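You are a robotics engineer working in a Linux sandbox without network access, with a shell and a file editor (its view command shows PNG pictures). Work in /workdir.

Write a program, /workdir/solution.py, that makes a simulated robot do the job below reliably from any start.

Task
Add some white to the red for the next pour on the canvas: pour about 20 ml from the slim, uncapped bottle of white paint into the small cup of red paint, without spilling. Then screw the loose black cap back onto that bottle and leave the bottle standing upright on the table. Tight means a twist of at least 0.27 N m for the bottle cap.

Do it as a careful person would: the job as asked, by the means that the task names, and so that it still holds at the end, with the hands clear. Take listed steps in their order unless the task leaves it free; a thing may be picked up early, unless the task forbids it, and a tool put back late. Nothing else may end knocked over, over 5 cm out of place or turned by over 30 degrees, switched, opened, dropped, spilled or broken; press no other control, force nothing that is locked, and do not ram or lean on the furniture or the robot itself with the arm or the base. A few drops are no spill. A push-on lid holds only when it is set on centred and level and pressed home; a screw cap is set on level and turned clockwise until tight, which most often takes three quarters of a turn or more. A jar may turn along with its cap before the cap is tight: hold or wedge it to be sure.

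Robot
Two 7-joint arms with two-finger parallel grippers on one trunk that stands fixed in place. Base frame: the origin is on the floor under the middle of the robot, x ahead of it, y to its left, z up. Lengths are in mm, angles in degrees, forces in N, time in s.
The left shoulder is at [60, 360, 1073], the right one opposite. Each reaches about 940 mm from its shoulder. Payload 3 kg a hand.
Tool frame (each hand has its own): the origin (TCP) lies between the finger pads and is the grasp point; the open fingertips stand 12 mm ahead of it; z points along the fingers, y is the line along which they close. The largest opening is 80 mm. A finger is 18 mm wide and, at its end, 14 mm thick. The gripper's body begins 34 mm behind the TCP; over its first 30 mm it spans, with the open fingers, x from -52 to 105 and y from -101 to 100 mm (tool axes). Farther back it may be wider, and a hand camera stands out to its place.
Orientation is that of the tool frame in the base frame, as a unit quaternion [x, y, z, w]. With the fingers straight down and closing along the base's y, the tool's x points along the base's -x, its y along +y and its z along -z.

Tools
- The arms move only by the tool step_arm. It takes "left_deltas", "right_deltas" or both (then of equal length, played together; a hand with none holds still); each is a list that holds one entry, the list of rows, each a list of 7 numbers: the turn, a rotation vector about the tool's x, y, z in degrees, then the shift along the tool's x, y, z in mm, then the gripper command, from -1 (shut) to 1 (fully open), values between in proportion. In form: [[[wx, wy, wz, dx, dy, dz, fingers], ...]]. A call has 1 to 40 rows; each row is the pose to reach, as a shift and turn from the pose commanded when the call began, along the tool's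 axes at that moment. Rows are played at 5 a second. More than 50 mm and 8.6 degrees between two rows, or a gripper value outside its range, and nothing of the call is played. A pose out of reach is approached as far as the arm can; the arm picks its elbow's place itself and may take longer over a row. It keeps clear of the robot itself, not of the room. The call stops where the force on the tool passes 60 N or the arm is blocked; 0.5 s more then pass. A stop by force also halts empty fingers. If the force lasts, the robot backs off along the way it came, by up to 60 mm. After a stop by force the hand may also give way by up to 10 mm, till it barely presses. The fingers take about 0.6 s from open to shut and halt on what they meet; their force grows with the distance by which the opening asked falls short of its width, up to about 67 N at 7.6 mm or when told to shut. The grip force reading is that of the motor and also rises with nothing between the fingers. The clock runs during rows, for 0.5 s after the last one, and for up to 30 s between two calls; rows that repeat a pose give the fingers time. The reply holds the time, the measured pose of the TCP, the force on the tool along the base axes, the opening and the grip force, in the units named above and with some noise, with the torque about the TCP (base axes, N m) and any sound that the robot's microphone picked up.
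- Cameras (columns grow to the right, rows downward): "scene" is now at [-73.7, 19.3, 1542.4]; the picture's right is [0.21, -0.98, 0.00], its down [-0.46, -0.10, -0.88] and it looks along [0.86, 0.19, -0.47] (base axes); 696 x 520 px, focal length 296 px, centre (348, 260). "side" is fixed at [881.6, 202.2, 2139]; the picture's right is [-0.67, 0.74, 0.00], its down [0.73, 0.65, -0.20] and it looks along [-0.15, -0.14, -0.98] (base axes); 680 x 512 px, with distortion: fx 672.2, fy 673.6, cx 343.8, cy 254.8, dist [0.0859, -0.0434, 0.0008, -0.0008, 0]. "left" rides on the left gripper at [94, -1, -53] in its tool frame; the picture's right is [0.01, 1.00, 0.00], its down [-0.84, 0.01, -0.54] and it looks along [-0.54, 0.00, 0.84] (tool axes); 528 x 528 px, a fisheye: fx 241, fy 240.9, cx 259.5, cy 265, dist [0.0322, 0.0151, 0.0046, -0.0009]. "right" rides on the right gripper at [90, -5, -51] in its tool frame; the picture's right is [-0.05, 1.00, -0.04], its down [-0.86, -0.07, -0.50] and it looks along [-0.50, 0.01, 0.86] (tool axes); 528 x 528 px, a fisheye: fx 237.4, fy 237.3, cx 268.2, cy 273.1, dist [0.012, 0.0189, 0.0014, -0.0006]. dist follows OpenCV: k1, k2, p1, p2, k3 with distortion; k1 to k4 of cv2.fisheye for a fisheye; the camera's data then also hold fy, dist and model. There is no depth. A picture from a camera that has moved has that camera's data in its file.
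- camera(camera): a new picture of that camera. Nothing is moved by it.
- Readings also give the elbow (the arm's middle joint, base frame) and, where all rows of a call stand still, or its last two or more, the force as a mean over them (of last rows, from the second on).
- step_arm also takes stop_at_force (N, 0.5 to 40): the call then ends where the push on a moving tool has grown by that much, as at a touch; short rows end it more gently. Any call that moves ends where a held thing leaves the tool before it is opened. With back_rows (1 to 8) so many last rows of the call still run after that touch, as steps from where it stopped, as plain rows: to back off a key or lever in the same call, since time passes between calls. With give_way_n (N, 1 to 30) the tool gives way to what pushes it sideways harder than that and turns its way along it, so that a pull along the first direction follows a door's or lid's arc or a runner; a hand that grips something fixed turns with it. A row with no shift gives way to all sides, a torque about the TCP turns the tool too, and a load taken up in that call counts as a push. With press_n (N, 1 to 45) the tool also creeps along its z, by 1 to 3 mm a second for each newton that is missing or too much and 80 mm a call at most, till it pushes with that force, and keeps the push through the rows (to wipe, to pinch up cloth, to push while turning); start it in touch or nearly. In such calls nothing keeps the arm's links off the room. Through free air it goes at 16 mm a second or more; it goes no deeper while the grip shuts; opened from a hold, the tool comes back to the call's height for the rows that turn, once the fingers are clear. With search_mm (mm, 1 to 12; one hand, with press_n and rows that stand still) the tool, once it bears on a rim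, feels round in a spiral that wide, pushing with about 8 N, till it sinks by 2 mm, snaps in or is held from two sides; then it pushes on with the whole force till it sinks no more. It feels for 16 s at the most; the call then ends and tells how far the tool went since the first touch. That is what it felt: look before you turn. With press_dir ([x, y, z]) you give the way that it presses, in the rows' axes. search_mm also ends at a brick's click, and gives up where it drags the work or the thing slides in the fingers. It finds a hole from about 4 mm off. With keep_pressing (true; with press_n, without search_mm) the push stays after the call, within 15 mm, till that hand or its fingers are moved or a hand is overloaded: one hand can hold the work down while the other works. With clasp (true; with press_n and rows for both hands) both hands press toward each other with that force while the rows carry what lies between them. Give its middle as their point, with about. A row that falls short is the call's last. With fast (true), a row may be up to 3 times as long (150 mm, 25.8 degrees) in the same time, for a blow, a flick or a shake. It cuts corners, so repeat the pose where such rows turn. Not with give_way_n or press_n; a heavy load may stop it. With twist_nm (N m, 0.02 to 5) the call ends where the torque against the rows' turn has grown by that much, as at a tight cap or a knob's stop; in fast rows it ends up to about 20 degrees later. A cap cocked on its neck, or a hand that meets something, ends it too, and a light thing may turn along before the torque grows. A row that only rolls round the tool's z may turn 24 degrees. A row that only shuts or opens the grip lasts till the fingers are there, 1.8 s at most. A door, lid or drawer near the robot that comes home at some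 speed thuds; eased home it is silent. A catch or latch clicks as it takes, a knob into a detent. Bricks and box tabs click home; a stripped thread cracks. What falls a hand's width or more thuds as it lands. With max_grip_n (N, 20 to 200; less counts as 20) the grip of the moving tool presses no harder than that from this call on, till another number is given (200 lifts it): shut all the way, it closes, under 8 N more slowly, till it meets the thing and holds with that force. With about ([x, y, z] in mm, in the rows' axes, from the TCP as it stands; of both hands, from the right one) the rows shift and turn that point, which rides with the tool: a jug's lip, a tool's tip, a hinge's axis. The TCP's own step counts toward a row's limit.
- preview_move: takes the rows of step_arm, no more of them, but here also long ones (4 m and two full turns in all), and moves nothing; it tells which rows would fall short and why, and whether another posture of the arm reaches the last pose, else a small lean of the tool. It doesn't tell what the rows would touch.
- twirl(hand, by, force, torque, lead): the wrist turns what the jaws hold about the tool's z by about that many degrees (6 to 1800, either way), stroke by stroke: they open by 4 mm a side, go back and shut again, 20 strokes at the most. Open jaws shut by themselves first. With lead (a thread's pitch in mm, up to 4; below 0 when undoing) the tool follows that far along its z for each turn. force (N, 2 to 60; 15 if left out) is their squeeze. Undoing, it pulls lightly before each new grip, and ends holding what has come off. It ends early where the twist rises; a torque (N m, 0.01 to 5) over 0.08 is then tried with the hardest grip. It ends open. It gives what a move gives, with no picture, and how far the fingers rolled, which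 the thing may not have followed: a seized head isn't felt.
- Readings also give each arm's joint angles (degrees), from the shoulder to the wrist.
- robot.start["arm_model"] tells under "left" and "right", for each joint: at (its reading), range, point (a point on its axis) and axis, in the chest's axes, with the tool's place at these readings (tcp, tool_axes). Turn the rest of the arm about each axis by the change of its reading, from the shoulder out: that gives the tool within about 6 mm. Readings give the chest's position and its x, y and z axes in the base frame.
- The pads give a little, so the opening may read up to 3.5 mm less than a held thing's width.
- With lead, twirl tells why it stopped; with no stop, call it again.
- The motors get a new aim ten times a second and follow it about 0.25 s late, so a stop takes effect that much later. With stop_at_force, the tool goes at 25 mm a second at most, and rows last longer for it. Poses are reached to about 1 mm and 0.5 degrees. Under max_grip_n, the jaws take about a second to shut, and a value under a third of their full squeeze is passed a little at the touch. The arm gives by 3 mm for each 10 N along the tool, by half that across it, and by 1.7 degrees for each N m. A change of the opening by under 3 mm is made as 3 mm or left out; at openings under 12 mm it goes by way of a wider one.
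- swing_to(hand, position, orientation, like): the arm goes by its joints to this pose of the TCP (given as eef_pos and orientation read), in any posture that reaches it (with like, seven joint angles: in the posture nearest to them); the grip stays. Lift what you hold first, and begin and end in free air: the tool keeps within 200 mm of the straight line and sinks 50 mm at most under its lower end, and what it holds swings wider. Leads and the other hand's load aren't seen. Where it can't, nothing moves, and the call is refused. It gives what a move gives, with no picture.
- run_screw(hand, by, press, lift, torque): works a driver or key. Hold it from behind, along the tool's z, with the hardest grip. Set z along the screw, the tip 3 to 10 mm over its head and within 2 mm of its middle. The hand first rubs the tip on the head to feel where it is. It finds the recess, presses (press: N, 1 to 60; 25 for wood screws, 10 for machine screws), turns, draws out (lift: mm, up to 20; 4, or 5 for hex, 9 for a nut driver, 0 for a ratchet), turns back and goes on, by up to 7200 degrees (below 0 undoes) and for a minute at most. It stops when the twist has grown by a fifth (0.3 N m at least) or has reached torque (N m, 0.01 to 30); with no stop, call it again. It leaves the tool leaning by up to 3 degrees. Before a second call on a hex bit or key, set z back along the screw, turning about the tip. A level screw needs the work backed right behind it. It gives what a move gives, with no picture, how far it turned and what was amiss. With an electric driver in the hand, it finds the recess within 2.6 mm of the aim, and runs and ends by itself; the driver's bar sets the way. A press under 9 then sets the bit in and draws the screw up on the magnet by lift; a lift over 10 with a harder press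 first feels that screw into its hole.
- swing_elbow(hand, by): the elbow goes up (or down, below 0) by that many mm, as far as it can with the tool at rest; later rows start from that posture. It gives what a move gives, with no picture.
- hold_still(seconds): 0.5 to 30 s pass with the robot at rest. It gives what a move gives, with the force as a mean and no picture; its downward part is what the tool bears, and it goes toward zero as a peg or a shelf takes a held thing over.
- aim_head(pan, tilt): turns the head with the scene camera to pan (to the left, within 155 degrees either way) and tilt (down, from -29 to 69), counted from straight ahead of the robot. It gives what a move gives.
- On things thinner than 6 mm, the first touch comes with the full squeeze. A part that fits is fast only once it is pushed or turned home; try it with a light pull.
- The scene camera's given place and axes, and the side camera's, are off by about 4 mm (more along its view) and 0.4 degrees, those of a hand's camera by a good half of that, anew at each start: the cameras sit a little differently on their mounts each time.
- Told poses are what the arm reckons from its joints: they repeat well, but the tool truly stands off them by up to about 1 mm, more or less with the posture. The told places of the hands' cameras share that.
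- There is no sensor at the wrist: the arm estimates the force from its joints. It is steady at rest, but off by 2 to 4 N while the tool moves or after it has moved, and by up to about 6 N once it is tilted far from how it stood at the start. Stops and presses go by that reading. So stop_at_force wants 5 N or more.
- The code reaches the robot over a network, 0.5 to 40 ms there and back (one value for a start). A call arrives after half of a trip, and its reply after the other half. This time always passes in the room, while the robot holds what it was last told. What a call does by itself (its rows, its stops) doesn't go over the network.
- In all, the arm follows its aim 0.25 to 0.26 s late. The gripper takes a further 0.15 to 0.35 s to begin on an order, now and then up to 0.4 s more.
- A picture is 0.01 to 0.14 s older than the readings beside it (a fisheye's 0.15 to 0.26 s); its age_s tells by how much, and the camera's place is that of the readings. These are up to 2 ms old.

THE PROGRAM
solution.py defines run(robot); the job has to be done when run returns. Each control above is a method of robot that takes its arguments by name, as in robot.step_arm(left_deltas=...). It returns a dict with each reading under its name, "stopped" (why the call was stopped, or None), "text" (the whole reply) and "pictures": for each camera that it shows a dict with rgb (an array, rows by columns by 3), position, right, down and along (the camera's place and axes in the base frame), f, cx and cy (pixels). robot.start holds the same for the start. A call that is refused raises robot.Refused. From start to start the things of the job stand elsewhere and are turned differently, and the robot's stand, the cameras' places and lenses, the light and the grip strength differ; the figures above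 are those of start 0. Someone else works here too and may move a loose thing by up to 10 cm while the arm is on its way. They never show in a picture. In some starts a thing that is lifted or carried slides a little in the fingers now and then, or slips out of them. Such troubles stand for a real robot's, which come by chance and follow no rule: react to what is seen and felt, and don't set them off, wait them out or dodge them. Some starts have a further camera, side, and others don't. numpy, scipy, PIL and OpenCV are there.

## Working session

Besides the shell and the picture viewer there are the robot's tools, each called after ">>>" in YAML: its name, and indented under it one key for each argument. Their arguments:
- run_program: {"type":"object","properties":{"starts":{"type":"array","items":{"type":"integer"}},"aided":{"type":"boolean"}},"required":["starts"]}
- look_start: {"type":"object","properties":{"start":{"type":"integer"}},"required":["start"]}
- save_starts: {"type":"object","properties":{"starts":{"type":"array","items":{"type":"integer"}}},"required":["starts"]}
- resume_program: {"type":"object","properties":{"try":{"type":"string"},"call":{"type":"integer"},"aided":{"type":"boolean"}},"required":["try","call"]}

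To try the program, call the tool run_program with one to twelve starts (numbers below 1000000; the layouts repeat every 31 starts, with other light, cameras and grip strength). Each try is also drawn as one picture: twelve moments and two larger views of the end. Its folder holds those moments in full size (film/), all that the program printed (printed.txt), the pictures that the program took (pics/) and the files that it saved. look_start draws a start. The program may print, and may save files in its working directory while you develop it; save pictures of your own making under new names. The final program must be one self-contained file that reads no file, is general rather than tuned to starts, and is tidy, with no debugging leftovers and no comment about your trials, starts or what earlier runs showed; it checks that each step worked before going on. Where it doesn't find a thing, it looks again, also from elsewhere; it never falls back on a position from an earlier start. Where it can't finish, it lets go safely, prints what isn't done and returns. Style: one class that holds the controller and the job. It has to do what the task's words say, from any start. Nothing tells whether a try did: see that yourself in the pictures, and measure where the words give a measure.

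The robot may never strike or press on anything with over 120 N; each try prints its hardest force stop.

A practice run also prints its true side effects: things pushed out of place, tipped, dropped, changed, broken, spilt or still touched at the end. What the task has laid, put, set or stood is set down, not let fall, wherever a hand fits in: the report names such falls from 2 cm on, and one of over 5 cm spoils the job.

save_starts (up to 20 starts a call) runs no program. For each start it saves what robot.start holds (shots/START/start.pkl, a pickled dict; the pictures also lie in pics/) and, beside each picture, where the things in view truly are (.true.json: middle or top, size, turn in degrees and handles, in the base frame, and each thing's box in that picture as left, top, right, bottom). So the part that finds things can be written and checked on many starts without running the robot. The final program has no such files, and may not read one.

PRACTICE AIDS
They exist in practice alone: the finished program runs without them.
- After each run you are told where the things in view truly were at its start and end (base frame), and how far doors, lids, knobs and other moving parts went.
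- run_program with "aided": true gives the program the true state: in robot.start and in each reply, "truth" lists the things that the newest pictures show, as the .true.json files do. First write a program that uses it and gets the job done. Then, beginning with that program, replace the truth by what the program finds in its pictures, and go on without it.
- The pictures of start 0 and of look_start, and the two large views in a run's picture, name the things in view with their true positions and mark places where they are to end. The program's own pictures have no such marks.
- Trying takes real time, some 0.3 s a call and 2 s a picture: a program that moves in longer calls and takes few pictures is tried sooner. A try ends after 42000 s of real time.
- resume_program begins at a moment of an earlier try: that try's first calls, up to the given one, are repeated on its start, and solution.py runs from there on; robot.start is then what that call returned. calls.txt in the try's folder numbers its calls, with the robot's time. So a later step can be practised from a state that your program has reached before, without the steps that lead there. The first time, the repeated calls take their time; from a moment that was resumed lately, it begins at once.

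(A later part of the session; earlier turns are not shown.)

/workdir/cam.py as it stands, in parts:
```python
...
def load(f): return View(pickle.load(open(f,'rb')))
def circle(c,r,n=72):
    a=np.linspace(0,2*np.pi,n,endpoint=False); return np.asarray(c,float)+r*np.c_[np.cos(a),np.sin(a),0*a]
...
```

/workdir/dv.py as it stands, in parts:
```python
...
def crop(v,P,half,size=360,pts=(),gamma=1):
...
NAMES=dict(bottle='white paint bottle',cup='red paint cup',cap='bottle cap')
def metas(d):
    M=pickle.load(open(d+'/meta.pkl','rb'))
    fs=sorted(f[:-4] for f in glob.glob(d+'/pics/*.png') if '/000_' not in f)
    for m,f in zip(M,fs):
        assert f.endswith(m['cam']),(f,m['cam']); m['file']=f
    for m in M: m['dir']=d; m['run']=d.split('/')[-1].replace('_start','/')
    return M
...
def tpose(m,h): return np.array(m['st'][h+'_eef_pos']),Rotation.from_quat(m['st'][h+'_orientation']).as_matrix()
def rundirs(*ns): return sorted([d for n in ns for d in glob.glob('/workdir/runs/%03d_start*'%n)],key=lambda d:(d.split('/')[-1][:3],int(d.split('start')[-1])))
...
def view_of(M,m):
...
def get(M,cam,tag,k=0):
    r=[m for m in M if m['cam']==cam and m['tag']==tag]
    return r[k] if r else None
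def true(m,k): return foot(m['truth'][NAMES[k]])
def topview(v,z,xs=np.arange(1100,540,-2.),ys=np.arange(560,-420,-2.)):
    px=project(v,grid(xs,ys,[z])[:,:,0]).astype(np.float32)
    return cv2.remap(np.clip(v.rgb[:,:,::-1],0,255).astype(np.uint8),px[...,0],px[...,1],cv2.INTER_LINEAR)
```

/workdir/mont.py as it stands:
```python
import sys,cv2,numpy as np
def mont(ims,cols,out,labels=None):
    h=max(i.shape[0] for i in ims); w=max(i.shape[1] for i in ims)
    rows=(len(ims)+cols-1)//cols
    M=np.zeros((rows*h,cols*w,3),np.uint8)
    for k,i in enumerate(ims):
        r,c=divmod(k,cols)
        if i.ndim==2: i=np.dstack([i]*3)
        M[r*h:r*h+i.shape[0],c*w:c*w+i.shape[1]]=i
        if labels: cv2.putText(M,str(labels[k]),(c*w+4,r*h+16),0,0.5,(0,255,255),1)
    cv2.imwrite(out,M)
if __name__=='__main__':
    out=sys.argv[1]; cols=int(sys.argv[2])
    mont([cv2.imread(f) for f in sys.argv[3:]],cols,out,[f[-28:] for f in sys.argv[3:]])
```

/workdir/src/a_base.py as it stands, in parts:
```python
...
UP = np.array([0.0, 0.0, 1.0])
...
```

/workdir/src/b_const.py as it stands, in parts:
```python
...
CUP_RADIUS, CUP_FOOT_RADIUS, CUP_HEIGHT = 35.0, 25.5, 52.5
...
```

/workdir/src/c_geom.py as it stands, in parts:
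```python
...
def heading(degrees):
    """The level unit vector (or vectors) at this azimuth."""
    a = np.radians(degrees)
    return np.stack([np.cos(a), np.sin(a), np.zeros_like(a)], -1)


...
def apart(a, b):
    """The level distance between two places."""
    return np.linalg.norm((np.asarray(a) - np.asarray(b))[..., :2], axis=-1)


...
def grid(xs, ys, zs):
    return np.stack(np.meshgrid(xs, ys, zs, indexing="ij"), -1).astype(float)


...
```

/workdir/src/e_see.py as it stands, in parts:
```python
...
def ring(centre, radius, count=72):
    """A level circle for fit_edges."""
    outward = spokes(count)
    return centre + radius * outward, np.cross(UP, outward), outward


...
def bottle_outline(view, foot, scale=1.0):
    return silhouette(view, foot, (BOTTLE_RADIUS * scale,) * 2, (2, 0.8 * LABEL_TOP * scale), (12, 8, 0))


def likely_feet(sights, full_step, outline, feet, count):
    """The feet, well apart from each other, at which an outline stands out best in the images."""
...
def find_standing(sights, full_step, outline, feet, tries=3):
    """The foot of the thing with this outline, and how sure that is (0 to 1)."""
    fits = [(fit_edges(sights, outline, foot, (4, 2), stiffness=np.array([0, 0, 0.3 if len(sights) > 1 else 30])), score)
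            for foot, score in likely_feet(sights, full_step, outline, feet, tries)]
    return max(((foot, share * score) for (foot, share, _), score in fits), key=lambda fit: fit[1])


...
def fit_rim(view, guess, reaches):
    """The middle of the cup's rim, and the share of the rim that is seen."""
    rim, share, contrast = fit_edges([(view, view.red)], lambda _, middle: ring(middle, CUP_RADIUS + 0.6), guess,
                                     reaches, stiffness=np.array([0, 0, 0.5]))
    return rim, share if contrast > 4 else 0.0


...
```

View /workdir/v/a1.png

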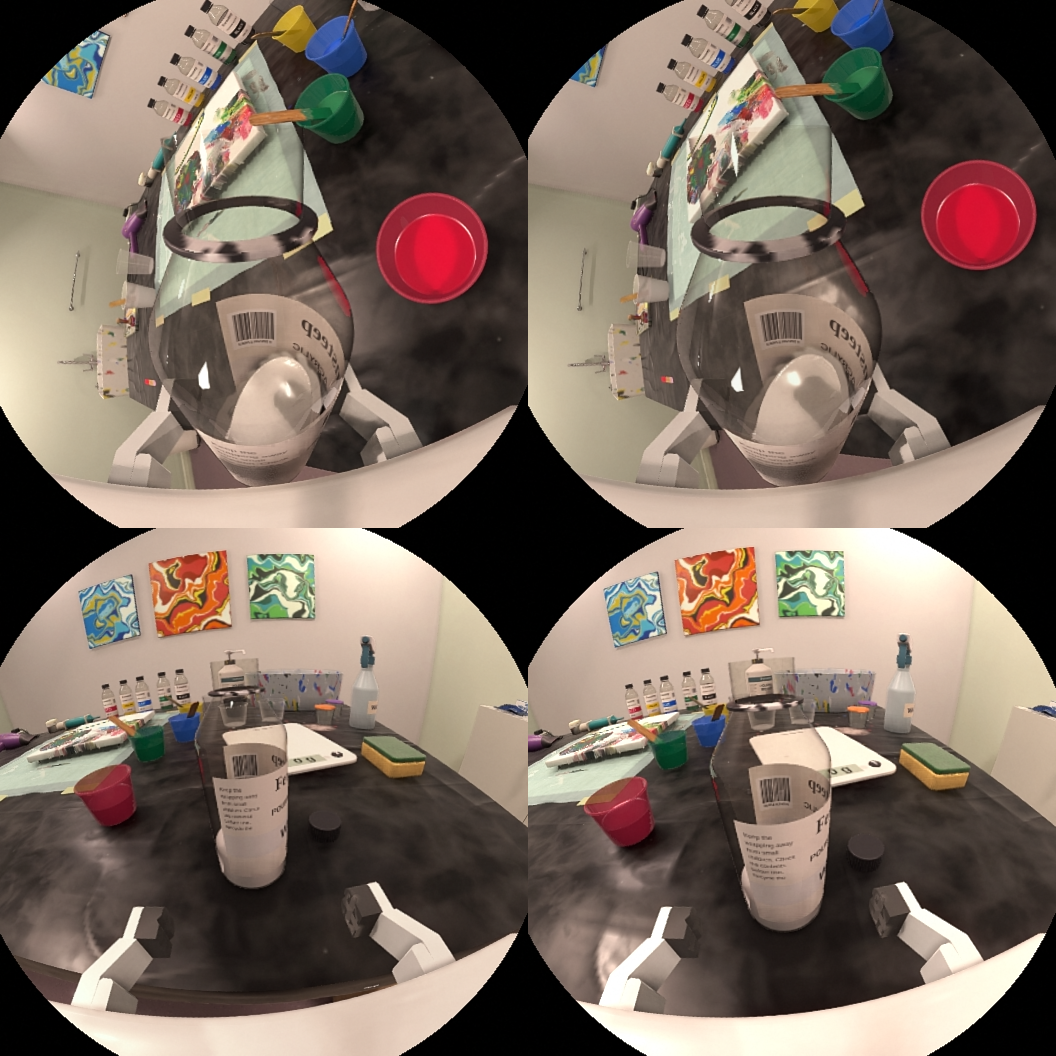

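```bash
cd /workdir && W=150 ./lg 19 4 "find_disc|find_cap|!|plan_cap|take_cap|pic . right|seat|see_cap" | head -40; echo; W=170 ./lg 19 20 | sed -n '/close_bottle/,$p' | head -70
```

```text
7 7.3 pic 2 right [659.9 -39.7 1080.3] 80 bottle[759, 28, 880] t0 cup[885, 422, 830] t0 cap[868, -77, 811] t0
10 10.5 pic 3 right [599.8 -230 1079.7] 80 bottle[759, 28, 880] t0 cup[885, 422, 830] t0 cap[868, -77, 811] t0
14 14.8 > find_cap
17 22.2 pic 5 right [710.7 -202.4 1051.5] 80 bottle[759, 28, 880] t0 cup[885, 422, 830] t0 cap[868, -77, 811] t0
17 22.2   = find_disc ([870 -75 816.8] 0.29)
20 25.7 pic 6 right [720.5 -295.7 1051.3] 80 bottle[759, 28, 880] t0 cup[885, 422, 830] t0 cap[868, -77, 811] t0
20 25.7   = find_disc ([712 -321 816.8] 0.01)
23 28.8 pic 7 right [681.4 -107.9 1051.2] 80 bottle[759, 28, 880] t0 cup[885, 422, 830] t0 cap[868, -77, 811] t0
23 28.8   = find_disc ([870 -75 816.8] 0.26)
26 31.5 pic 8 right [622.9 4.3 1051.4] 80 bottle[759, 28, 880] t0 cup[885, 422, 830] t0 cap[868, -77, 811] t0
26 31.5   = find_disc ([770 21 816.8] 0.18)
29 34.8 pic 9 right [718.5 -234.9 1051.2] 80 bottle[759, 28, 880] t0 cup[885, 422, 830] t0 cap[868, -77, 811] t0
29 34.8   = find_disc ([871 -75 816.8] 0.26)
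69 90 > take_cap
69 90 > find_cap
72 93.8   = find_disc ([871 -75 816.8] 0.28)
75 96.1   = find_disc ([873 -74 816.8] 0.15)
78 98.8   = find_disc ([655 -219 816.8] 0.29)
81 102.7   = find_disc ([871 -75 816.8] 0.28)
84 105.4   = find_disc ([870 -75 816.8] 0.14)
87 109.5   = find_disc ([798 -182 816.8] 0.11)
87 109.5   = plan_cap_grasp {merit=-40.50 yaw=-141.67 lean=-35}
96 124.3   = take_cap False
96 124.3 > take_cap
96 124.3 > find_cap
99 128.3   = find_disc ([658 -80 816.8] 0.23)
102 131   = find_disc ([871 -75 816.8] 0.25)
105 134.5   = find_disc ([861 -364 816.8] 0.02)
108 138.4   = find_disc ([871 -75 816.8] 0.24)
111 141.1   = find_disc ([785 94 816.8] 0.21)
114 145.2   = find_disc ([870 -76 816.8] 0.23)
114 145.2 ! take_cap RuntimeError("the cap isn't to be seen")
114 145.2 ! close_bottle RuntimeError("the cap isn't to be seen")
139 180.7 > find_cap
142 186.4   = find_disc ([871 -76 816.8] 0.31)
145 189.2   = find_disc ([711 -322 816.8] 0.04)
148 192.3   = find_disc ([871 -75 816.8] 0.26)
151 195.2   = find_disc ([793 -40 816.8] 0.24)
154 199.2   = find_disc ([871 -76 816.8] 0.31)
181 233.1 > take_cap

50 61.9 > close_bottle
50 61.9 > move_bottle
50 61.9   = plan_stand {spot=[770 -30 798.8] merit=7.12 bend=38 yaw=9.22}
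52 63.1 pic 15 left [740.2 370.2 948.2] 51.20 bottle[740, 370, 966] t1 cup[832, 350, 829] t0
52 63.1   = match_wires ([3.5 1.1 92.6 2] 0.74)
52 63.1 > stand_bottle [770 -30 798.8] 9.22 22
54 68.5 > touch_down left 30
55 71.4      step_arm ["stopped in row 12 (left hand): FORCE [767.3 -31.7 862] [-0.9 0.9 0.7] 51.20
55 71.4   = touch_down True
57 72.4 pic 16 left [767.3 -31.7 862] 51.20 bottle[768, -32, 880] t2 cup[832, 350, 829] t0 cap[856, -118, 810] t0
57 72.4   = match_wires ([3 0.6 93.3 1.5] 0.69)
57 72.4 > take_cap
57 72.4 > find_cap
60 76.2 pic 17 right [699.8 -165 1048.3] 80.10 bottle[768, -32, 880] t2 cup[832, 350, 829] t0 cap[856, -118, 810] t0
60 76.2   = find_disc ([858 -118 814.2] 0.52)
60 76.2   = plan_cap_grasp {merit=-16.45 yaw=46.86 lean=10}
61 78.8 > move_bottle
61 78.8   = plan_stand {spot=[770 -30 798.8] merit=7.34 bend=38 yaw=9.22}
64 82.7 pic 18 left [766 -31.8 941.6] 51.20 bottle[767, -32, 959] t2 cup[832, 350, 829] t0 cap[856, -118, 810] t0
64 82.7   = match_wires ([3.8 0.2 93 2] 0.70)
64 82.7 > stand_bottle [770 -30 798.8] 9.22 22
66 85.2 > touch_down left 30
67 88.4      step_arm ["stopped in row 14 (left hand): FORCE [765.9 -30.9 862] [-2.3 -0.4 -1.6] 51.20
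67 88.4   = touch_down True
69 89.4 pic 19 left [765.9 -30.9 862] 51.20 bottle[767, -31, 880] t2 cup[832, 350, 829] t0 cap[856, -118, 810] t0
69 89.4   = match_wires ([3.5 0 92.8 2] 0.66)
69 89.4   = take_cap False
69 89.4 > take_cap
69 89.4 > find_cap
72 93.1 pic 20 right [698.7 -163.9 1048.7] 80.10 bottle[767, -31, 880] t2 cup[832, 350, 829] t0 cap[856, -118, 810] t0
72 93.1   = find_disc ([858 -118 814.2] 0.52)
72 93.1   = plan_cap_grasp {merit=-15.92 yaw=46.86 lean=10}
73 96 > move_bottle
73 96   = plan_stand {spot=[770 -30 798.8] merit=7.34 bend=38 yaw=9.22}
76 99.8 pic 21 left [766.1 -30.2 941.5] 51.20 bottle[767, -30, 959] t2 cup[832, 350, 829] t0 cap[856, -118, 810] t0
76 99.8   = match_wires ([4 -0.4 93.1 2] 0.65)
76 99.8 > stand_bottle [770 -30 798.8] 9.22 22
78 102.3 > touch_down left 30
79 105.2      step_arm ["stopped in row 12 (left hand): FORCE [766.4 -30.1 861.9] [-1.8 -1.3 -0.3] 51.20
79 105.2   = touch_down True
81 106.2 pic 22 left [766.4 -30.1 861.9] 51.20 bottle[767, -30, 880] t2 cup[832, 350, 829] t0 cap[856, -118, 810] t0
81 106.2   = match_wires ([3.5 0.1 93.1 2] 0.65)
81 106.2   = take_cap False
81 106.2 > take_cap
81 106.2 > find_cap
84 110 pic 23 right [700.8 -165.2 1049.9] 80.10 bottle[767, -30, 880] t2 cup[832, 350, 829] t0 cap[856, -118, 810] t0
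84 110   = find_disc ([858 -117 814.2] 0.54)
84 110   = plan_cap_grasp {merit=-10.50 yaw=-13.07 lean=10}
85 112.8 > move_bottle
85 112.8   = plan_stand {spot=[770 -30 798.8] merit=7.12 bend=38 yaw=9.22}
88 116.7 pic 24 left [766 -30.1 942.1] 51.20 bottle[767, -30, 960] t2 cup[832, 350, 829] t0 cap[856, -118, 810] t0
88 116.7   = match_wires ([3.5 0.3 93.1 2] 0.70)
88 116.7 > stand_bottle [770 -30 798.8] 9.22 22
90 119.1 > touch_down left 30
91 122.2      step_arm ["stopped in row 13 (left hand): FORCE [766.2 -30.5 861.8] [-0.6 1.2 0.2] 51
91 122.2   = touch_down True
93 123.2 pic 25 left [766.3 -30.4 861.9] 51 bottle[767, -31, 880] t2 cup[832, 350, 829] t0 cap[856, -118, 810] t0
93 123.2   = match_wires ([3.5 0.3 93.1 2] 0.68)
93 123.2   = take_cap False
93 123.2 > take_cap
93 123.2 > find_cap
96 127 pic 26 right [699.5 -163.3 1049.9] 80.10 bottle[767, -31, 880] t2 cup[832, 350, 829] t0 cap[856, -118, 810] t0
96 127   = find_disc ([858 -117 814.2] 0.55)
96 127   = plan_cap_grasp {merit=-10.50 yaw=-13.07 lean=10}
97 129.8 > move_bottle
97 129.8   = plan_stand {spot=[770 -30 798.8] merit=7.12 bend=38 yaw=9.22}
100 133.7 pic 27 left [766.8 -31 941.7] 51 bottle[767, -31, 959] t2 cup[832, 350, 829] t0 cap[856, -118, 810] t0
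100 133.7   = match_wires ([3 0.3 93.3 1.5] 0.70)
100 133.7 > stand_bottle [770 -30 798.8] 9.22 22
102 136.3 > touch_down left 30
```

```bash
cd /workdir && cat > t2.py <<'E'
from dv import *
ims=[];lab=[]
for d in rundirs(19):
    if d.split('start')[-1] not in ('0','4','12','20'): continue
    M=metas(d)
    table,clutter,cov,free,bottle,cup,_,_=pickle.load(open(d+'/map.pkl','rb'))
    v=view_of(M,M[1]); im=topview(v,table); im=(255*(im/255.)**0.6).astype(np.uint8)
    px=lambda p:(int((560-p[1])/2),int((1100-p[0])/2))
    for p in free: cv2.circle(im,px(p),1,(0,255,0),-1)
    for p in clutter: cv2.circle(im,px(p),6,(0,0,255),1)
    for k,r in (('bottle',27),('cup',35),('cap',15)): cv2.circle(im,px(true(M[4],k)),r//2,(0,255,255),1)
    ims.append(im);lab.append(d[-8:])
mont(ims,2,'v/a1.png',lab)
M=metas('/workdir/runs/019_start4')
ims=[]
for k in (5,7,9):
    v=view_of(M,M[k-1]); ims.append(crop(v,true(M[4],'cap'),60,320,gamma=0.5))
mont(ims,3,'v/a2.png')
E
python t2.py
```

```text
Traceback (most recent call last):
  File "/workdir/t2.py", line 5, in <module>
    M=metas(d)
  File "/workdir/dv.py", line 31, in metas
    assert f.endswith(m['cam']),(f,m['cam']); m['file']=f
           ~~~~~~~~~~^^^^^^^^^^
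AssertionError: ('/workdir/runs/019_start4/pics/1003_left', 'right')
```

View /workdir/v/a1.png

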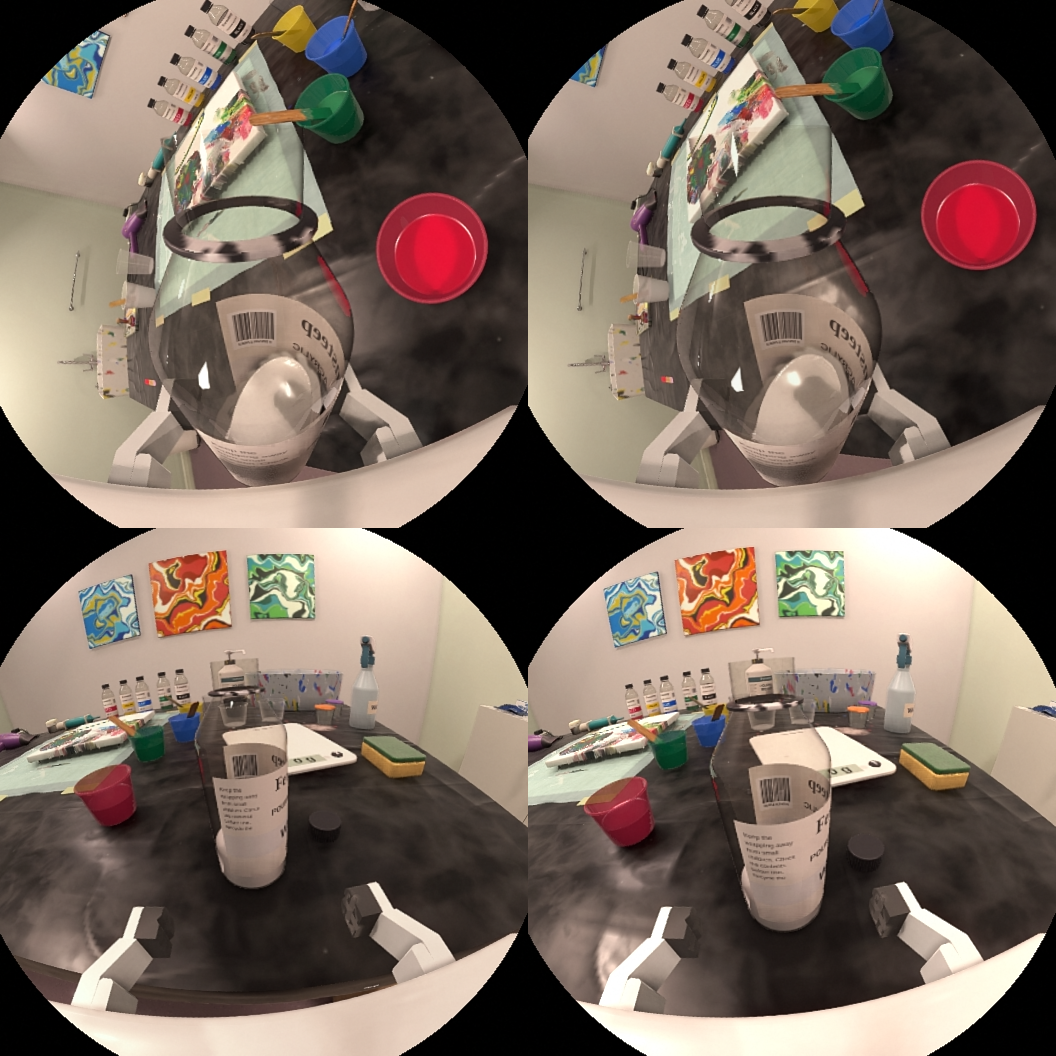

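View /workdir/v/a2.png

```text
The path /workdir/v/a2.png does not exist. Please provide a valid path.
```

```bash
cd /workdir && sed -i "s|fs=sorted(f\[:-4\] for f in glob.glob(d+'/pics/\*.png') if '/000_' not in f)|fs=sorted((f[:-4] for f in glob.glob(d+'/pics/*.png') if '/000_' not in f),key=lambda f:int(f.split('/')[-1].split('_')[0]))|" dv.py && python t2.py
```

```text
(no output)
```

View /workdir/v/a1.png

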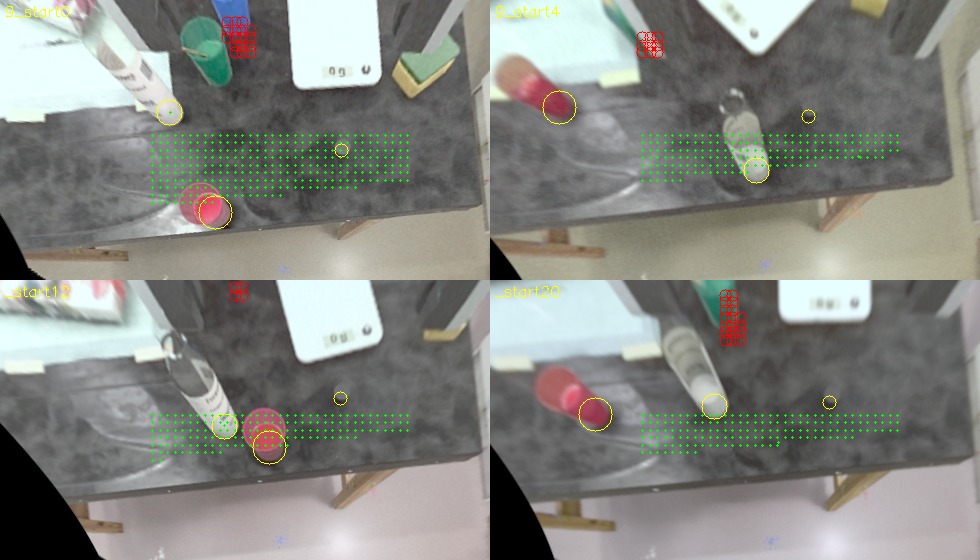

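View /workdir/v/a2.png

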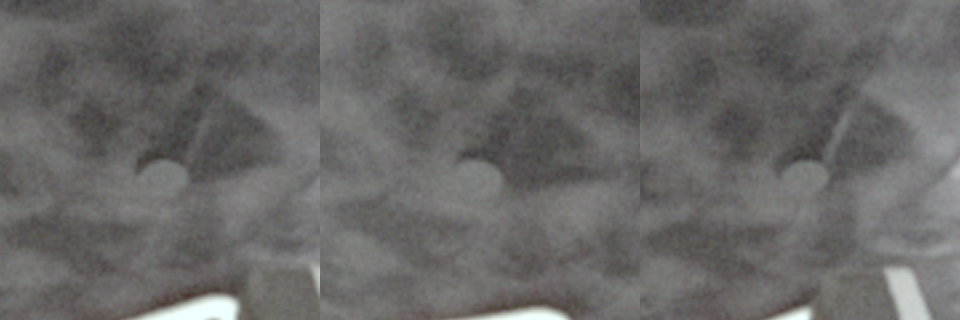

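```bash
cd /workdir && for s in 1 5 9 14 28 29 30; do echo "== $s"; W=175 ./lg 19 $s | sed -n '/> seat_cap/,/> leave_bottle/p' | grep -v "twirl\|> touch\|= touch\|match_wires" | sed 's/cup\[[^]]*\] t0//'; W=300 ./lg 19 $s twirl | wc -l; done
```

```text
== 1
72 97.8 > seat_cap
74 98.9 pic 19 left [723.9 -14.6 869.1] 49.60 bottle[724, -15, 885] t0  cap[725, -225, 1013] t0
78 104.2 pic 20 left [723.9 -14.7 869.1] 49.60 bottle[724, -15, 885] t0  cap[723, -15, 975] t0
78 104.2   = see_cap [-1.8 0.6 96.5]
82 106.9 pic 21 left [723.9 -14.6 869.1] 49.60 bottle[724, -15, 885] t0  cap[725, -15, 974] t0
82 106.9   = see_cap [-2.8 0.1 96.3]
85 110.3      step_arm ["stopped in row 7 (right hand): FORCE [726.8 -14 977.8] [-0.8 1.2 0.4] 29.50
86 121.3      step_arm ['the right tool went since the first touch: [-3.7, -0.1, -9.5]', 'stopped in row 5 (right hand): it sank and bears again, or is held from two sides; th
86 121.3 > tighten_cap
110 245.5 pic 22 left [723.8 -14.2 868.7] 49.60 bottle[724, -14, 885] t0  cap[723, -14, 957] t0
110 245.5   = see_cap [-0.8 -0.4 79.3]
110 245.5   = tighten_cap True
110 245.5 > leave_bottle
10
== 5
74 95 > seat_cap
76 96.1 pic 19 left [708.1 44.6 866.4] 52 bottle[709, 45, 883] t0  cap[738, -147, 1007] t0
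80 101.3 pic 20 left [708.2 44.7 866.4] 52 bottle[709, 45, 883] t0  cap[707, 45, 972] t0
80 101.3   = see_cap [-1 0.2 96.3]
86 105.4 pic 21 left [708.1 44.7 866.4] 52 bottle[709, 45, 883] t0  cap[709, 46, 972] t0
86 105.4   = see_cap [0.2 0 95.8]
91 110.3      step_arm ["stopped in row 7 (right hand): FORCE [709.8 47.8 976.5] [-0.3 0 1.2] 29.50
92 115.9      step_arm ['the right tool went since the first touch: [-2.1, -0.2, -9.3]', 'stopped in row 5 (right hand): it sank and bears again, or is held from two sides; th
92 115.9 > tighten_cap
104 168.2 pic 22 left [707.7 45.2 866.3] 52 bottle[709, 46, 883] t1  cap[708, 47, 955] t1
104 168.2   = see_cap [0.5 0.5 80]
104 168.2   = tighten_cap True
104 168.2 > leave_bottle
4
== 9
74 99.2 > seat_cap
76 100.2 pic 19 left [709.2 31.1 863.6] 50.20 bottle[709, 32, 880] t0  cap[723, -164, 1003] t0
80 105.3 pic 20 left [709.2 31.1 863.5] 50.20 bottle[709, 32, 880] t0  cap[707, 31, 970] t0
80 105.3   = see_cap [-3.5 -0.5 97]
85 108.7 pic 21 left [709.2 31.1 863.6] 50.20 bottle[709, 32, 880] t0  cap[711, 32, 969] t0
85 108.7   = see_cap [-0.8 0 96.5]
87 112.5      step_arm ["stopped in row 12 (right hand): FORCE [711.7 32.8 963.7] [0.5 -2.8 0.3] 29.50
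87 112.5 > tighten_cap
99 166.8 pic 22 left [709.6 31.1 863.3] 50.20 bottle[710, 32, 880] t0  cap[710, 32, 952] t0
99 166.8   = see_cap [0.8 0.2 79.5]
99 166.8   = tighten_cap True
99 166.8 > leave_bottle
4
== 14
118 148.5 > seat_cap
120 149.5 pic 24 left [703.1 42 853.4] 50.80 bottle[703, 42, 870] t0  cap[709, -233, 993] t0
124 155.1 pic 25 left [703.2 42 853.4] 50.80 bottle[703, 42, 870] t0  cap[701, 41, 961] t0
124 155.1   = see_cap [-3.5 -1.7 98.5]
128 157.7 pic 26 left [703.2 42 853.4] 50.80 bottle[703, 42, 870] t0  cap[703, 42, 960] t0
128 157.7   = see_cap [-0.5 -0.7 97.7]
133 163.4      step_arm ["stopped in row 11 (right hand): FORCE [703.9 43.5 953.2] [0.8 -0.4 0.1] 29.40
133 163.4 > tighten_cap
145 216.8 pic 27 left [703.2 42 853.5] 50.80 bottle[704, 42, 870] t0  cap[704, 42, 943] t0
145 216.8   = see_cap [0.5 -0.4 80.7]
145 216.8   = tighten_cap True
145 216.8 > leave_bottle
4
== 28
72 98.6 > seat_cap
74 99.7 pic 19 left [724.7 6.3 856.5] 51.70 bottle[726, 6, 874] t0  cap[799, -179, 1002] t0
78 104.8 pic 20 left [724.7 6.3 856.5] 51.70 bottle[726, 6, 874] t0  cap[724, 6, 964] t0
78 104.8   = see_cap [-0.5 -0.2 97]
82 107.5 pic 21 left [724.7 6.3 856.5] 51.70 bottle[726, 6, 874] t0  cap[725, 6, 964] t0
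82 107.5   = see_cap [0 -0.2 97]
87 113.4      step_arm ["stopped in row 11 (right hand): FORCE [725.7 6.2 957.3] [-1.3 0.9 1.7] 29.60
87 113.4 > tighten_cap
99 167.1 pic 22 left [724.8 6.3 856.4] 51.70 bottle[726, 6, 874] t0  cap[726, 6, 946] t0
99 167.1   = see_cap [1.5 -0.2 79.2]
99 167.1   = tighten_cap True
99 167.1 > leave_bottle
4
== 29
145 173.2 > seat_cap
147 174.2 pic 33 left [754.4 -0.7 855.5] 50.40 bottle[755, 0, 873] t0  cap[741, -259, 999] t0
151 179.6 pic 34 left [754.3 -0.8 855.5] 50.40 bottle[755, 0, 873] t0  cap[756, 0, 962] t0
151 179.6   = see_cap [1.8 1.5 96.2]
157 183.6 pic 35 left [754.4 -0.8 855.5] 50.40 bottle[755, 0, 873] t0  cap[755, -1, 963] t0
157 183.6   = see_cap [2 0.8 97.8]
161 187.7      step_arm ["stopped in row 6 (right hand): FORCE [753.5 -1.9 966.2] [1.7 1 1] 29.40
162 192.5      step_arm ['the right tool went since the first touch: [1.5, 0.3, -9.3]', 'stopped in row 5 (right hand): it sank and bears again, or is held from two sides; the
162 192.5 > tighten_cap
174 254 pic 36 left [754.3 -1 855.3] 50.40 bottle[755, -1, 873] t1  cap[756, 0, 945] t1
174 254   = see_cap [2.2 -0.2 79.5]
174 254   = tighten_cap True
174 254 > leave_bottle
4
== 30
76 99.7 > seat_cap
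78 100.7 pic 19 left [740.6 -28.6 860.2] 51 bottle[740, -29, 878] t0  cap[769, -195, 1003] t0
82 106.5 pic 20 left [740.6 -28.6 860.2] 51 bottle[740, -29, 878] t0  cap[738, -30, 968] t0
82 106.5   = see_cap [-6 -0.6 97.3]
85 108.4 pic 21 left [740.6 -28.7 860.2] 51 bottle[740, -29, 878] t0  cap[742, -28, 968] t0
85 108.4   = see_cap [1.8 1.1 97]
87 112      step_arm ["stopped in row 11 (right hand): FORCE [741.5 -28.4 961.1] [-1.5 1.8 1] 29.50
87 112 > tighten_cap
99 164.3 pic 22 left [740.6 -28.6 860.1] 51 bottle[740, -29, 878] t0  cap[740, -29, 950] t0
99 164.3   = see_cap [-0.5 0.4 79.8]
99 164.3   = tighten_cap True
99 164.3 > leave_bottle
4
```

```bash
cd /workdir && W=260 ./lg 19 1 twirl; W=260 ./lg 19 5 twirl; cat > t3.py <<'E'
from dv import *
for s in (1,5,9,14,28,29,30):
    M=metas(f'/workdir/runs/019_start{s}')
    print(s,[(m['tag'][:8],m['truth'][NAMES['bottle']]['yaw'],m['truth'][NAMES['cap']]['yaw'],m['st']['left_finger_force'],m['st']['right_finger_force']) for m in M if m['tag'] in('seat_cap','tighten_cap')][1:])
print(M[-1]['truth'][NAMES['cap']], M[-1]['truth'][NAMES['bottle']], M[-1]['truth'][NAMES['cup']])
E
python t3.py; ls runs/019_start1; cat runs/019_start1/printed.txt
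```

```text
88 128.8      twirl ['fingers rolled: 70', 'strokes: 2'] [723.6 -13.8 967.4] [-0.2 0.1 -1.4] 45.90
90 139.6      twirl ['fingers rolled: 70', 'strokes: 2'] [723.5 -13.4 967.9] [0.5 1 -1.1] 47.10
92 150.7      twirl ['fingers rolled: 70', 'strokes: 2'] [723.3 -13.9 966.2] [-0.2 0.9 0.5] 45.80
94 161.4      twirl ['fingers rolled: 70', 'strokes: 2'] [723.6 -13.9 967.2] [-1.5 2.3 -1.4] 46
96 173.7      twirl ['fingers rolled: 70', 'strokes: 2'] [723.3 -13.9 966.2] [-0.7 0.7 -0.3] 46
98 185.6      twirl ['fingers rolled: 70', 'strokes: 2'] [724.3 -13.8 965.8] [-1.5 -0.2 0.7] 46
100 198.5      twirl ['fingers rolled: 70', 'strokes: 2'] [725.8 -14.4 965.1] [-1 1.2 0] 46
102 210.7      twirl ['fingers rolled: 70', 'strokes: 2'] [723.8 -14.6 964.4] [-0.5 -0.1 0.7] 46
104 223      twirl ['fingers rolled: 70', 'strokes: 2'] [724.4 -14 965.9] [-0.3 0.1 -0.8] 46
106 239.8      twirl ['fingers rolled: 2', 'strokes: 2', 'stopped: the twist at the wrist rose to the torque asked for'] [724.4 -13.3 965.7] [-1.2 0.6 0.5] 46
94 123.4      twirl ['fingers rolled: 70', 'strokes: 2'] [707.6 47.4 966.3] [-1.6 1 1.1] 45.80
96 133.8      twirl ['fingers rolled: 70', 'strokes: 2'] [708 47 966.2] [-1.1 0.4 0.8] 45.80
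98 144      twirl ['fingers rolled: 70', 'strokes: 2'] [707.2 47.4 965.5] [0.1 -1 0.1] 46
100 162.4      twirl ['fingers rolled: 60', 'strokes: 3', 'stopped: the twist at the wrist rose to the torque asked for'] [707.6 46.7 964.9] [-1.5 -0.2 -1] 46.60
1 [('seat_cap', -96.0, -102.0, 57.5, 59.0), ('tighten_', -96.0, -8.0, 57.5, 0.1)]
5 [('seat_cap', 101.0, -62.0, 37.5, 37.9), ('tighten_', 101.0, 28.0, 37.7, 0.0)]
9 [('seat_cap', -174.0, -171.0, 67.0, 67.2), ('tighten_', -174.0, -80.0, 67.1, 0.0)]
14 [('seat_cap', 62.0, -126.0, 49.1, 49.3), ('tighten_', 62.0, -39.0, 49.0, 0.0)]
28 [('seat_cap', -134.0, -118.0, 35.2, 35.4), ('tighten_', -134.0, -27.0, 34.8, 0.0)]
29 [('seat_cap', -149.0, -49.0, 50.8, 50.9), ('tighten_', -150.0, 40.0, 51.0, 0.0)]
30 [('seat_cap', -129.0, -138.0, 31.6, 31.9), ('tighten_', -129.0, -47.0, 32.6, 0.0)]
{'name': 'bottle cap', 'centre': [740.0, -29.0, 950.0], 'size': [31.0, 31.0, 16.0], 'yaw': -47.0, 'tilt': 0, 'foot_top_z': [942.0, 958.0]} {'name': 'white paint bottle', 'centre': [740.0, -29.0, 878.0], 'size': [54.0, 54.0, 153.0], 'yaw': -129.0, 'tilt': 0, 'foot_top_z': [802.0, 955.0]} {'name': 'red paint cup', 'centre': [785.0, 93.0, 828.0], 'size': [70.0, 70.0, 52.0], 'yaw': -154.0, 'tilt': 0, 'foot_top_z': [802.0, 854.0]}
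calls.txt
film
film.png
log.txt
map.pkl
meta.pkl
pics
printed.txt
solution.py
Done: about 20 ml poured, the cap is tight and the bottle stands.
```

```bash
cd /workdir && cat > t4.py <<'E'
from dv import *
def rim_outline(view, foot):
    return ring(np.asarray(foot)[..., None, :] + CUP_HEIGHT * UP, CUP_RADIUS + 0.6, 36)
steps=np.arange(-130,131,5)
out=[]
for d in rundirs(19,11,12):
    try: M=metas(d)
    except Exception as e: continue
    for m in [m for m in M if m['tag'] in('go_to_cup','tilt60')][:2]:
        v=view_of(M,m); c=true(m,'cup')
        f,s=find_standing([(v,v.red)],15,rim_outline,c+[2,1,0]+grid(steps,steps,[0]))
        feet=(c+[2,1,0]+grid(steps,steps,[0])).reshape(-1,3)
        g,t=find_standing([(v,v.red)],15,rim_outline,feet[apart(feet,c)>25])
        out.append('%s %.2f %.1f /%.2f'%(m['run'],s,apart(f,c),t))
print(' | '.join(out))
E
python t4.py
```

```text
011/0 0.42 1.4 /0.18 | 011/2 0.61 1.5 /0.13 | 011/3 0.89 1.9 /0.18 | 011/4 0.58 1.4 /0.18 | 011/6 0.58 2.3 /0.20 | 011/7 0.42 1.6 /0.22 | 011/8 0.78 1.9 /0.24 | 011/10 0.81 1.7 /0.21 | 011/11 0.22 9.2 /0.22 | 011/12 0.19 3.8 /0.16 | 011/13 1.00 2.5 /0.22 | 011/14 0.86 2.5 /0.17 | 012/15 0.89 3.3 /0.13 | 012/16 0.67 1.9 /0.31 | 012/17 0.25 5.2 /0.25 | 012/18 0.36 2.5 /0.17 | 012/19 0.56 0.7 /0.20 | 012/20 0.61 1.3 /0.17 | 012/21 0.28 9.3 /0.21 | 012/23 1.00 2.4 /0.18 | 012/24 0.30 5.6 /0.19 | 012/25 0.21 36.2 /0.13 | 012/26 0.22 5.1 /0.21 | 012/27 0.44 1.8 /0.16 | 019/1 0.58 1.3 /0.25 | 019/3 0.64 1.7 /0.17 | 019/3 0.64 2.1 /0.17 | 019/4 0.56 1.3 /0.21 | 019/5 0.50 1.3 /0.28 | 019/9 0.53 2.2 /0.18 | 019/14 0.53 1.7 /0.23 | 019/20 0.47 0.6 /0.19 | 019/28 1.00 2.6 /0.15 | 019/29 0.58 1.4 /0.17 | 019/30 0.78 2.1 /0.15
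```

```bash
cd /workdir && cat > t5.py <<'E'
from dv import *
rng=np.random.default_rng(0)
V=[]
for d in rundirs(19,11,12):
    try: M=metas(d)
    except Exception as e: continue
    for m in [m for m in M if m['tag'] in('sight_bottle','up','pre','pre2','end') and m['cam']=='left'][:14]:
        if m['truth'][NAMES['bottle']]['tilt']>5: continue
        v=view_of(M,m); del v.rgb, v.red, v.grey
        V.append((m['run'],m['tag'],v,true(m,'bottle'),tpose(m,'left')))
pickle.dump(V,open('v/sight.pkl','wb')); print(len(V))
E
python t5.py; cat > t6.py <<'E'
from dv import *
V=pickle.load(open('v/sight.pkl','rb')); rng=np.random.default_rng(0)
steps=np.arange(-12,13,4)
def A(v,b): return find_standing([(v,v.white)],30,bottle_outline,b+grid(steps,steps,[0]),1)
def B(v,b): return max((find_standing([(v,v.white)],30,bottle_outline,b+grid(s,s,[0]),1) for s in ([0],[-3,0,3],steps)),key=lambda f:f[1])
for fn in (A,B):
    R=[];F=[]
    for run,tag,v,b,(p,T) in V:
        if apart(p,b)>150: continue
        for k in range(2):
            f,s=fn(v,b+[*rng.normal(0,2,2),0]); R.append((s,apart(f,b),run,tag,int(p[2]-b[2])))
        f,s=fn(v,b+heading(rng.uniform(0,360))*rng.uniform(25,100)); F.append((s,apart(f,b),run,tag,int(p[2]-b[2])))
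    R.sort(); F=[f for f in F if f[1]>6]; F.sort(reverse=True)
    fm=lambda r:'%.2f %.0f %s %s %d'%r
    print(fn.__name__,len(R),'low',[fm(r) for r in R[:14]]); print(' bad',[fm(r) for r in R if r[0]>0.45 and r[1]>3.5]); print(' false',[fm(r) for r in F[:8]])
E
python t6.py
```

```text
157
A 314 low ['0.00 4 012/18 pre2 62', '0.00 5 019/9 sight_bottle 59', '0.00 7 019/9 sight_bottle 59', '0.11 6 019/3 sight_bottle 58', '0.12 13 012/26 end 63', '0.13 7 012/26 end 63', '0.14 7 011/14 pre2 62', '0.14 7 011/14 pre2 62', '0.18 4 019/5 sight_bottle 58', '0.18 4 011/13 pre2 63', '0.21 5 019/4 sight_bottle 57', '0.21 6 012/27 pre2 62', '0.24 2 011/12 up 212', '0.26 12 011/12 up 212']
 bad ['0.50 12 011/2 pre2 63', '0.50 4 011/13 pre2 63', '0.50 6 011/13 up 213', '0.53 4 012/20 pre2 63', '0.55 4 011/2 pre 64', '0.57 5 019/4 sight_bottle 187', '0.57 4 011/0 pre2 62', '0.57 7 019/4 sight_bottle 187', '0.61 4 011/0 pre2 62', '0.68 12 011/2 up 212', '0.72 12 011/2 up 212', '0.85 4 011/0 up 213', '0.86 4 011/0 up 213', '0.88 4 011/0 pre 61', '0.88 4 011/0 pre 61']
 false ['0.43 37 011/8 pre2 63', '0.40 10 011/0 pre 61', '0.37 23 019/5 sight_bottle 58', '0.35 32 011/12 pre 63', '0.33 74 012/18 end 62', '0.31 31 012/20 pre 63', '0.24 55 019/28 sight_bottle 61', '0.24 58 011/7 pre 64']
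B 314 low ['0.00 3 012/26 end 63', '0.00 5 012/26 end 63', '0.34 2 011/12 pre2 63', '0.34 2 011/12 pre2 63', '0.37 1 011/12 up 212', '0.37 1 011/12 up 212', '0.48 2 019/4 sight_bottle 57', '0.50 2 019/20 sight_bottle 55', '0.50 3 019/1 sight_bottle 62', '0.50 3 012/17 end 62', '0.52 3 011/2 pre 64', '0.52 2 011/7 pre2 64', '0.53 1 011/7 pre2 64', '0.53 4 011/2 pre 64']
 bad ['0.53 4 011/2 pre 64', '0.60 4 011/0 pre2 62', '0.65 12 011/2 up 212', '0.67 11 011/2 up 212', '0.71 4 011/0 pre2 62', '0.71 4 011/14 pre2 62', '0.75 4 011/14 pre2 62', '0.85 4 011/0 pre 61', '0.85 4 011/0 up 213', '0.88 4 011/0 pre 61', '0.93 4 011/0 up 213']
 false ['0.49 26 011/8 pre 62', '0.48 12 011/3 pre 63', '0.45 13 019/3 sight_bottle 59', '0.39 12 019/4 sight_bottle 58', '0.37 26 012/24 end 63', '0.37 76 019/14 sight_bottle 56', '0.33 61 011/13 pre2 63', '0.33 37 011/6 up 213']
```

```bash
cd /workdir && cat > t4.py <<'E'
from dv import *
def rim_outline(view, middle):
    return ring(middle[..., None, :], CUP_RADIUS + 0.6, 36)
steps=np.arange(-130,131,4)
out=[]
for d in rundirs(19,7):
    try: M=metas(d)
    except Exception as e: continue
    for m in [m for m in M if m['tag'] in('go_to_cup','see_paint')][:2]:
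        v=view_of(M,m); c=true(m,'cup')+CUP_HEIGHT*UP
        (f,s),(g,t)=likely_feet([(v,v.red)],15,rim_outline,c+[2,1,0]+grid(steps,steps,[0]),2)
        r,sh=fit_rim(v,f,(8,4,2))
        out.append('%s %s %.2f %.1f /%.2f  %.2f %s'%(m['run'],m['tag'][:3],s,apart(f,c),t,sh,np.round(r-c,1)))
print('\n'.join(out))
E
python t4.py; cat > t6.py <<'E'
from dv import *
V=pickle.load(open('v/sight.pkl','rb')); rng=np.random.default_rng(0)
def C(v,b):
    fits=[find_standing([(v,v.white)],30,bottle_outline,b+grid(s,s,[0]),n) for s,n in (([0],1),([-4,0,4],1),(np.arange(-108,109,4),3))]
    return max(fits,key=lambda f:f[1]-0.2*(apart(f[0],b)>12))
for fn in (C,):
    R=[];F=[]
    for run,tag,v,b,(p,T) in V:
        if apart(p,b)>150: continue
        for k in range(2):
            g=b+[*rng.normal(0,2,2),0]; f,s=fn(v,g); R.append((s*(apart(f,g)<12),apart(f,b),run,tag,int(p[2]-b[2])))
        g=b+heading(rng.uniform(0,360))*rng.uniform(20,100); f,s=fn(v,g); F.append((s*(apart(f,g)<12),apart(f,b),run,tag,int(p[2]-b[2])))
    R.sort(); F=[f for f in F if f[1]>6]; F.sort(reverse=True)
    fm=lambda r:'%.2f %.0f %s %s %d'%r
    print(fn.__name__,len(R),'low',[fm(r) for r in R[:14]]); print(' bad',[fm(r) for r in R if r[0]>0.45 and r[1]>4.5]); print(' false',[fm(r) for r in F[:8]])
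E
python t6.py
```

```text
019/1 go_ 1.00 4.1 /0.43  0.83 [-1.6  1.2  3.3]
019/1 see 0.95 1.0 /0.55  0.94 [-1.8  1.   2. ]
019/3 go_ 1.00 4.1 /0.52  1.00 [-1.1  1.6  2.2]
019/3 go_ 1.00 4.1 /0.47  1.00 [-1.   2.6  2.1]
019/4 go_ 1.00 4.1 /0.55  1.00 [-1.5 -0.4  2.9]
019/4 see 1.00 4.1 /0.62  0.93 [-1.6 -0.2  0.8]
019/5 go_ 1.00 4.1 /0.83  1.00 [-1.7 -0.3  3.6]
019/5 see 1.00 4.1 /0.78  1.00 [-1.8  0.6  1.3]
019/9 go_ 1.00 4.1 /0.43  0.89 [-2.  -0.7  3.6]
019/9 see 0.96 5.0 /0.56  0.93 [-2.1 -0.4  1.4]
019/14 go_ 1.00 6.4 /0.46  1.00 [-1.8 -0.5  2.9]
019/14 see 0.97 4.1 /0.45  0.89 [-1.8 -0.8  0.9]
019/20 go_ 1.00 4.1 /0.43  1.00 [-0.6  0.2  3.2]
019/20 see 1.00 1.0 /0.51  0.86 [-1.4  0.6  1.7]
019/28 go_ 1.00 8.5 /0.51  1.00 [-2.6  0.7  1.5]
019/28 see 1.00 8.1 /0.46  1.00 [-2.8  0.4 -0.4]
019/29 go_ 1.00 4.1 /0.46  1.00 [-1.6  0.5  3.2]
019/29 see 1.00 4.1 /0.47  1.00 [-1.6  0.7  1.2]
019/30 go_ 1.00 4.1 /0.45  1.00 [-2.1  0.9  1.8]
019/30 see 1.00 5.0 /0.48  0.88 [-1.7  1.2 -0.4]
C 314 low ['0.00 3 012/26 end 63', '0.16 6 012/26 end 63', '0.24 4 011/12 pre2 63', '0.26 2 011/12 up 212', '0.30 3 011/2 pre2 63', '0.35 1 011/12 up 212', '0.37 2 011/12 pre2 63', '0.46 3 019/1 sight_bottle 60', '0.47 2 019/4 sight_bottle 57', '0.49 2 011/2 pre 64', '0.49 1 019/5 sight_bottle 58', '0.50 2 012/25 pre2 62', '0.50 2 012/25 pre2 62', '0.50 2 019/1 sight_bottle 62']
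 bad ['0.68 12 011/2 up 212', '0.72 12 011/2 up 212']
 false ['0.38 31 011/12 pre 63', '0.10 32 019/14 sight_bottle 56', '0.08 54 011/4 pre2 62', '0.08 91 011/12 pre2 63', '0.04 88 019/3 sight_bottle 59', '0.03 78 019/4 sight_bottle 58', '0.01 91 019/3 sight_bottle 59', '0.00 100 012/26 end 63']
```

```bash
cd /workdir && cat > t7.py <<'E'
from dv import *
ims=[]
for r,s,tag in ((12,26,'end'),(11,2,'up'),(11,12,'pre2')):
    M=metas('/workdir/runs/%03d_start%d'%(r,s)); m=get(M,'left',tag); v=view_of(M,m); b=true(m,'bottle')
    ims.append(crop(v,b+40*UP,130,330,[bottle_outline(v,b)[0]]))
mont(ims,3,'v/a1.png')
E
python t7.py
```

```text
(no output)
```

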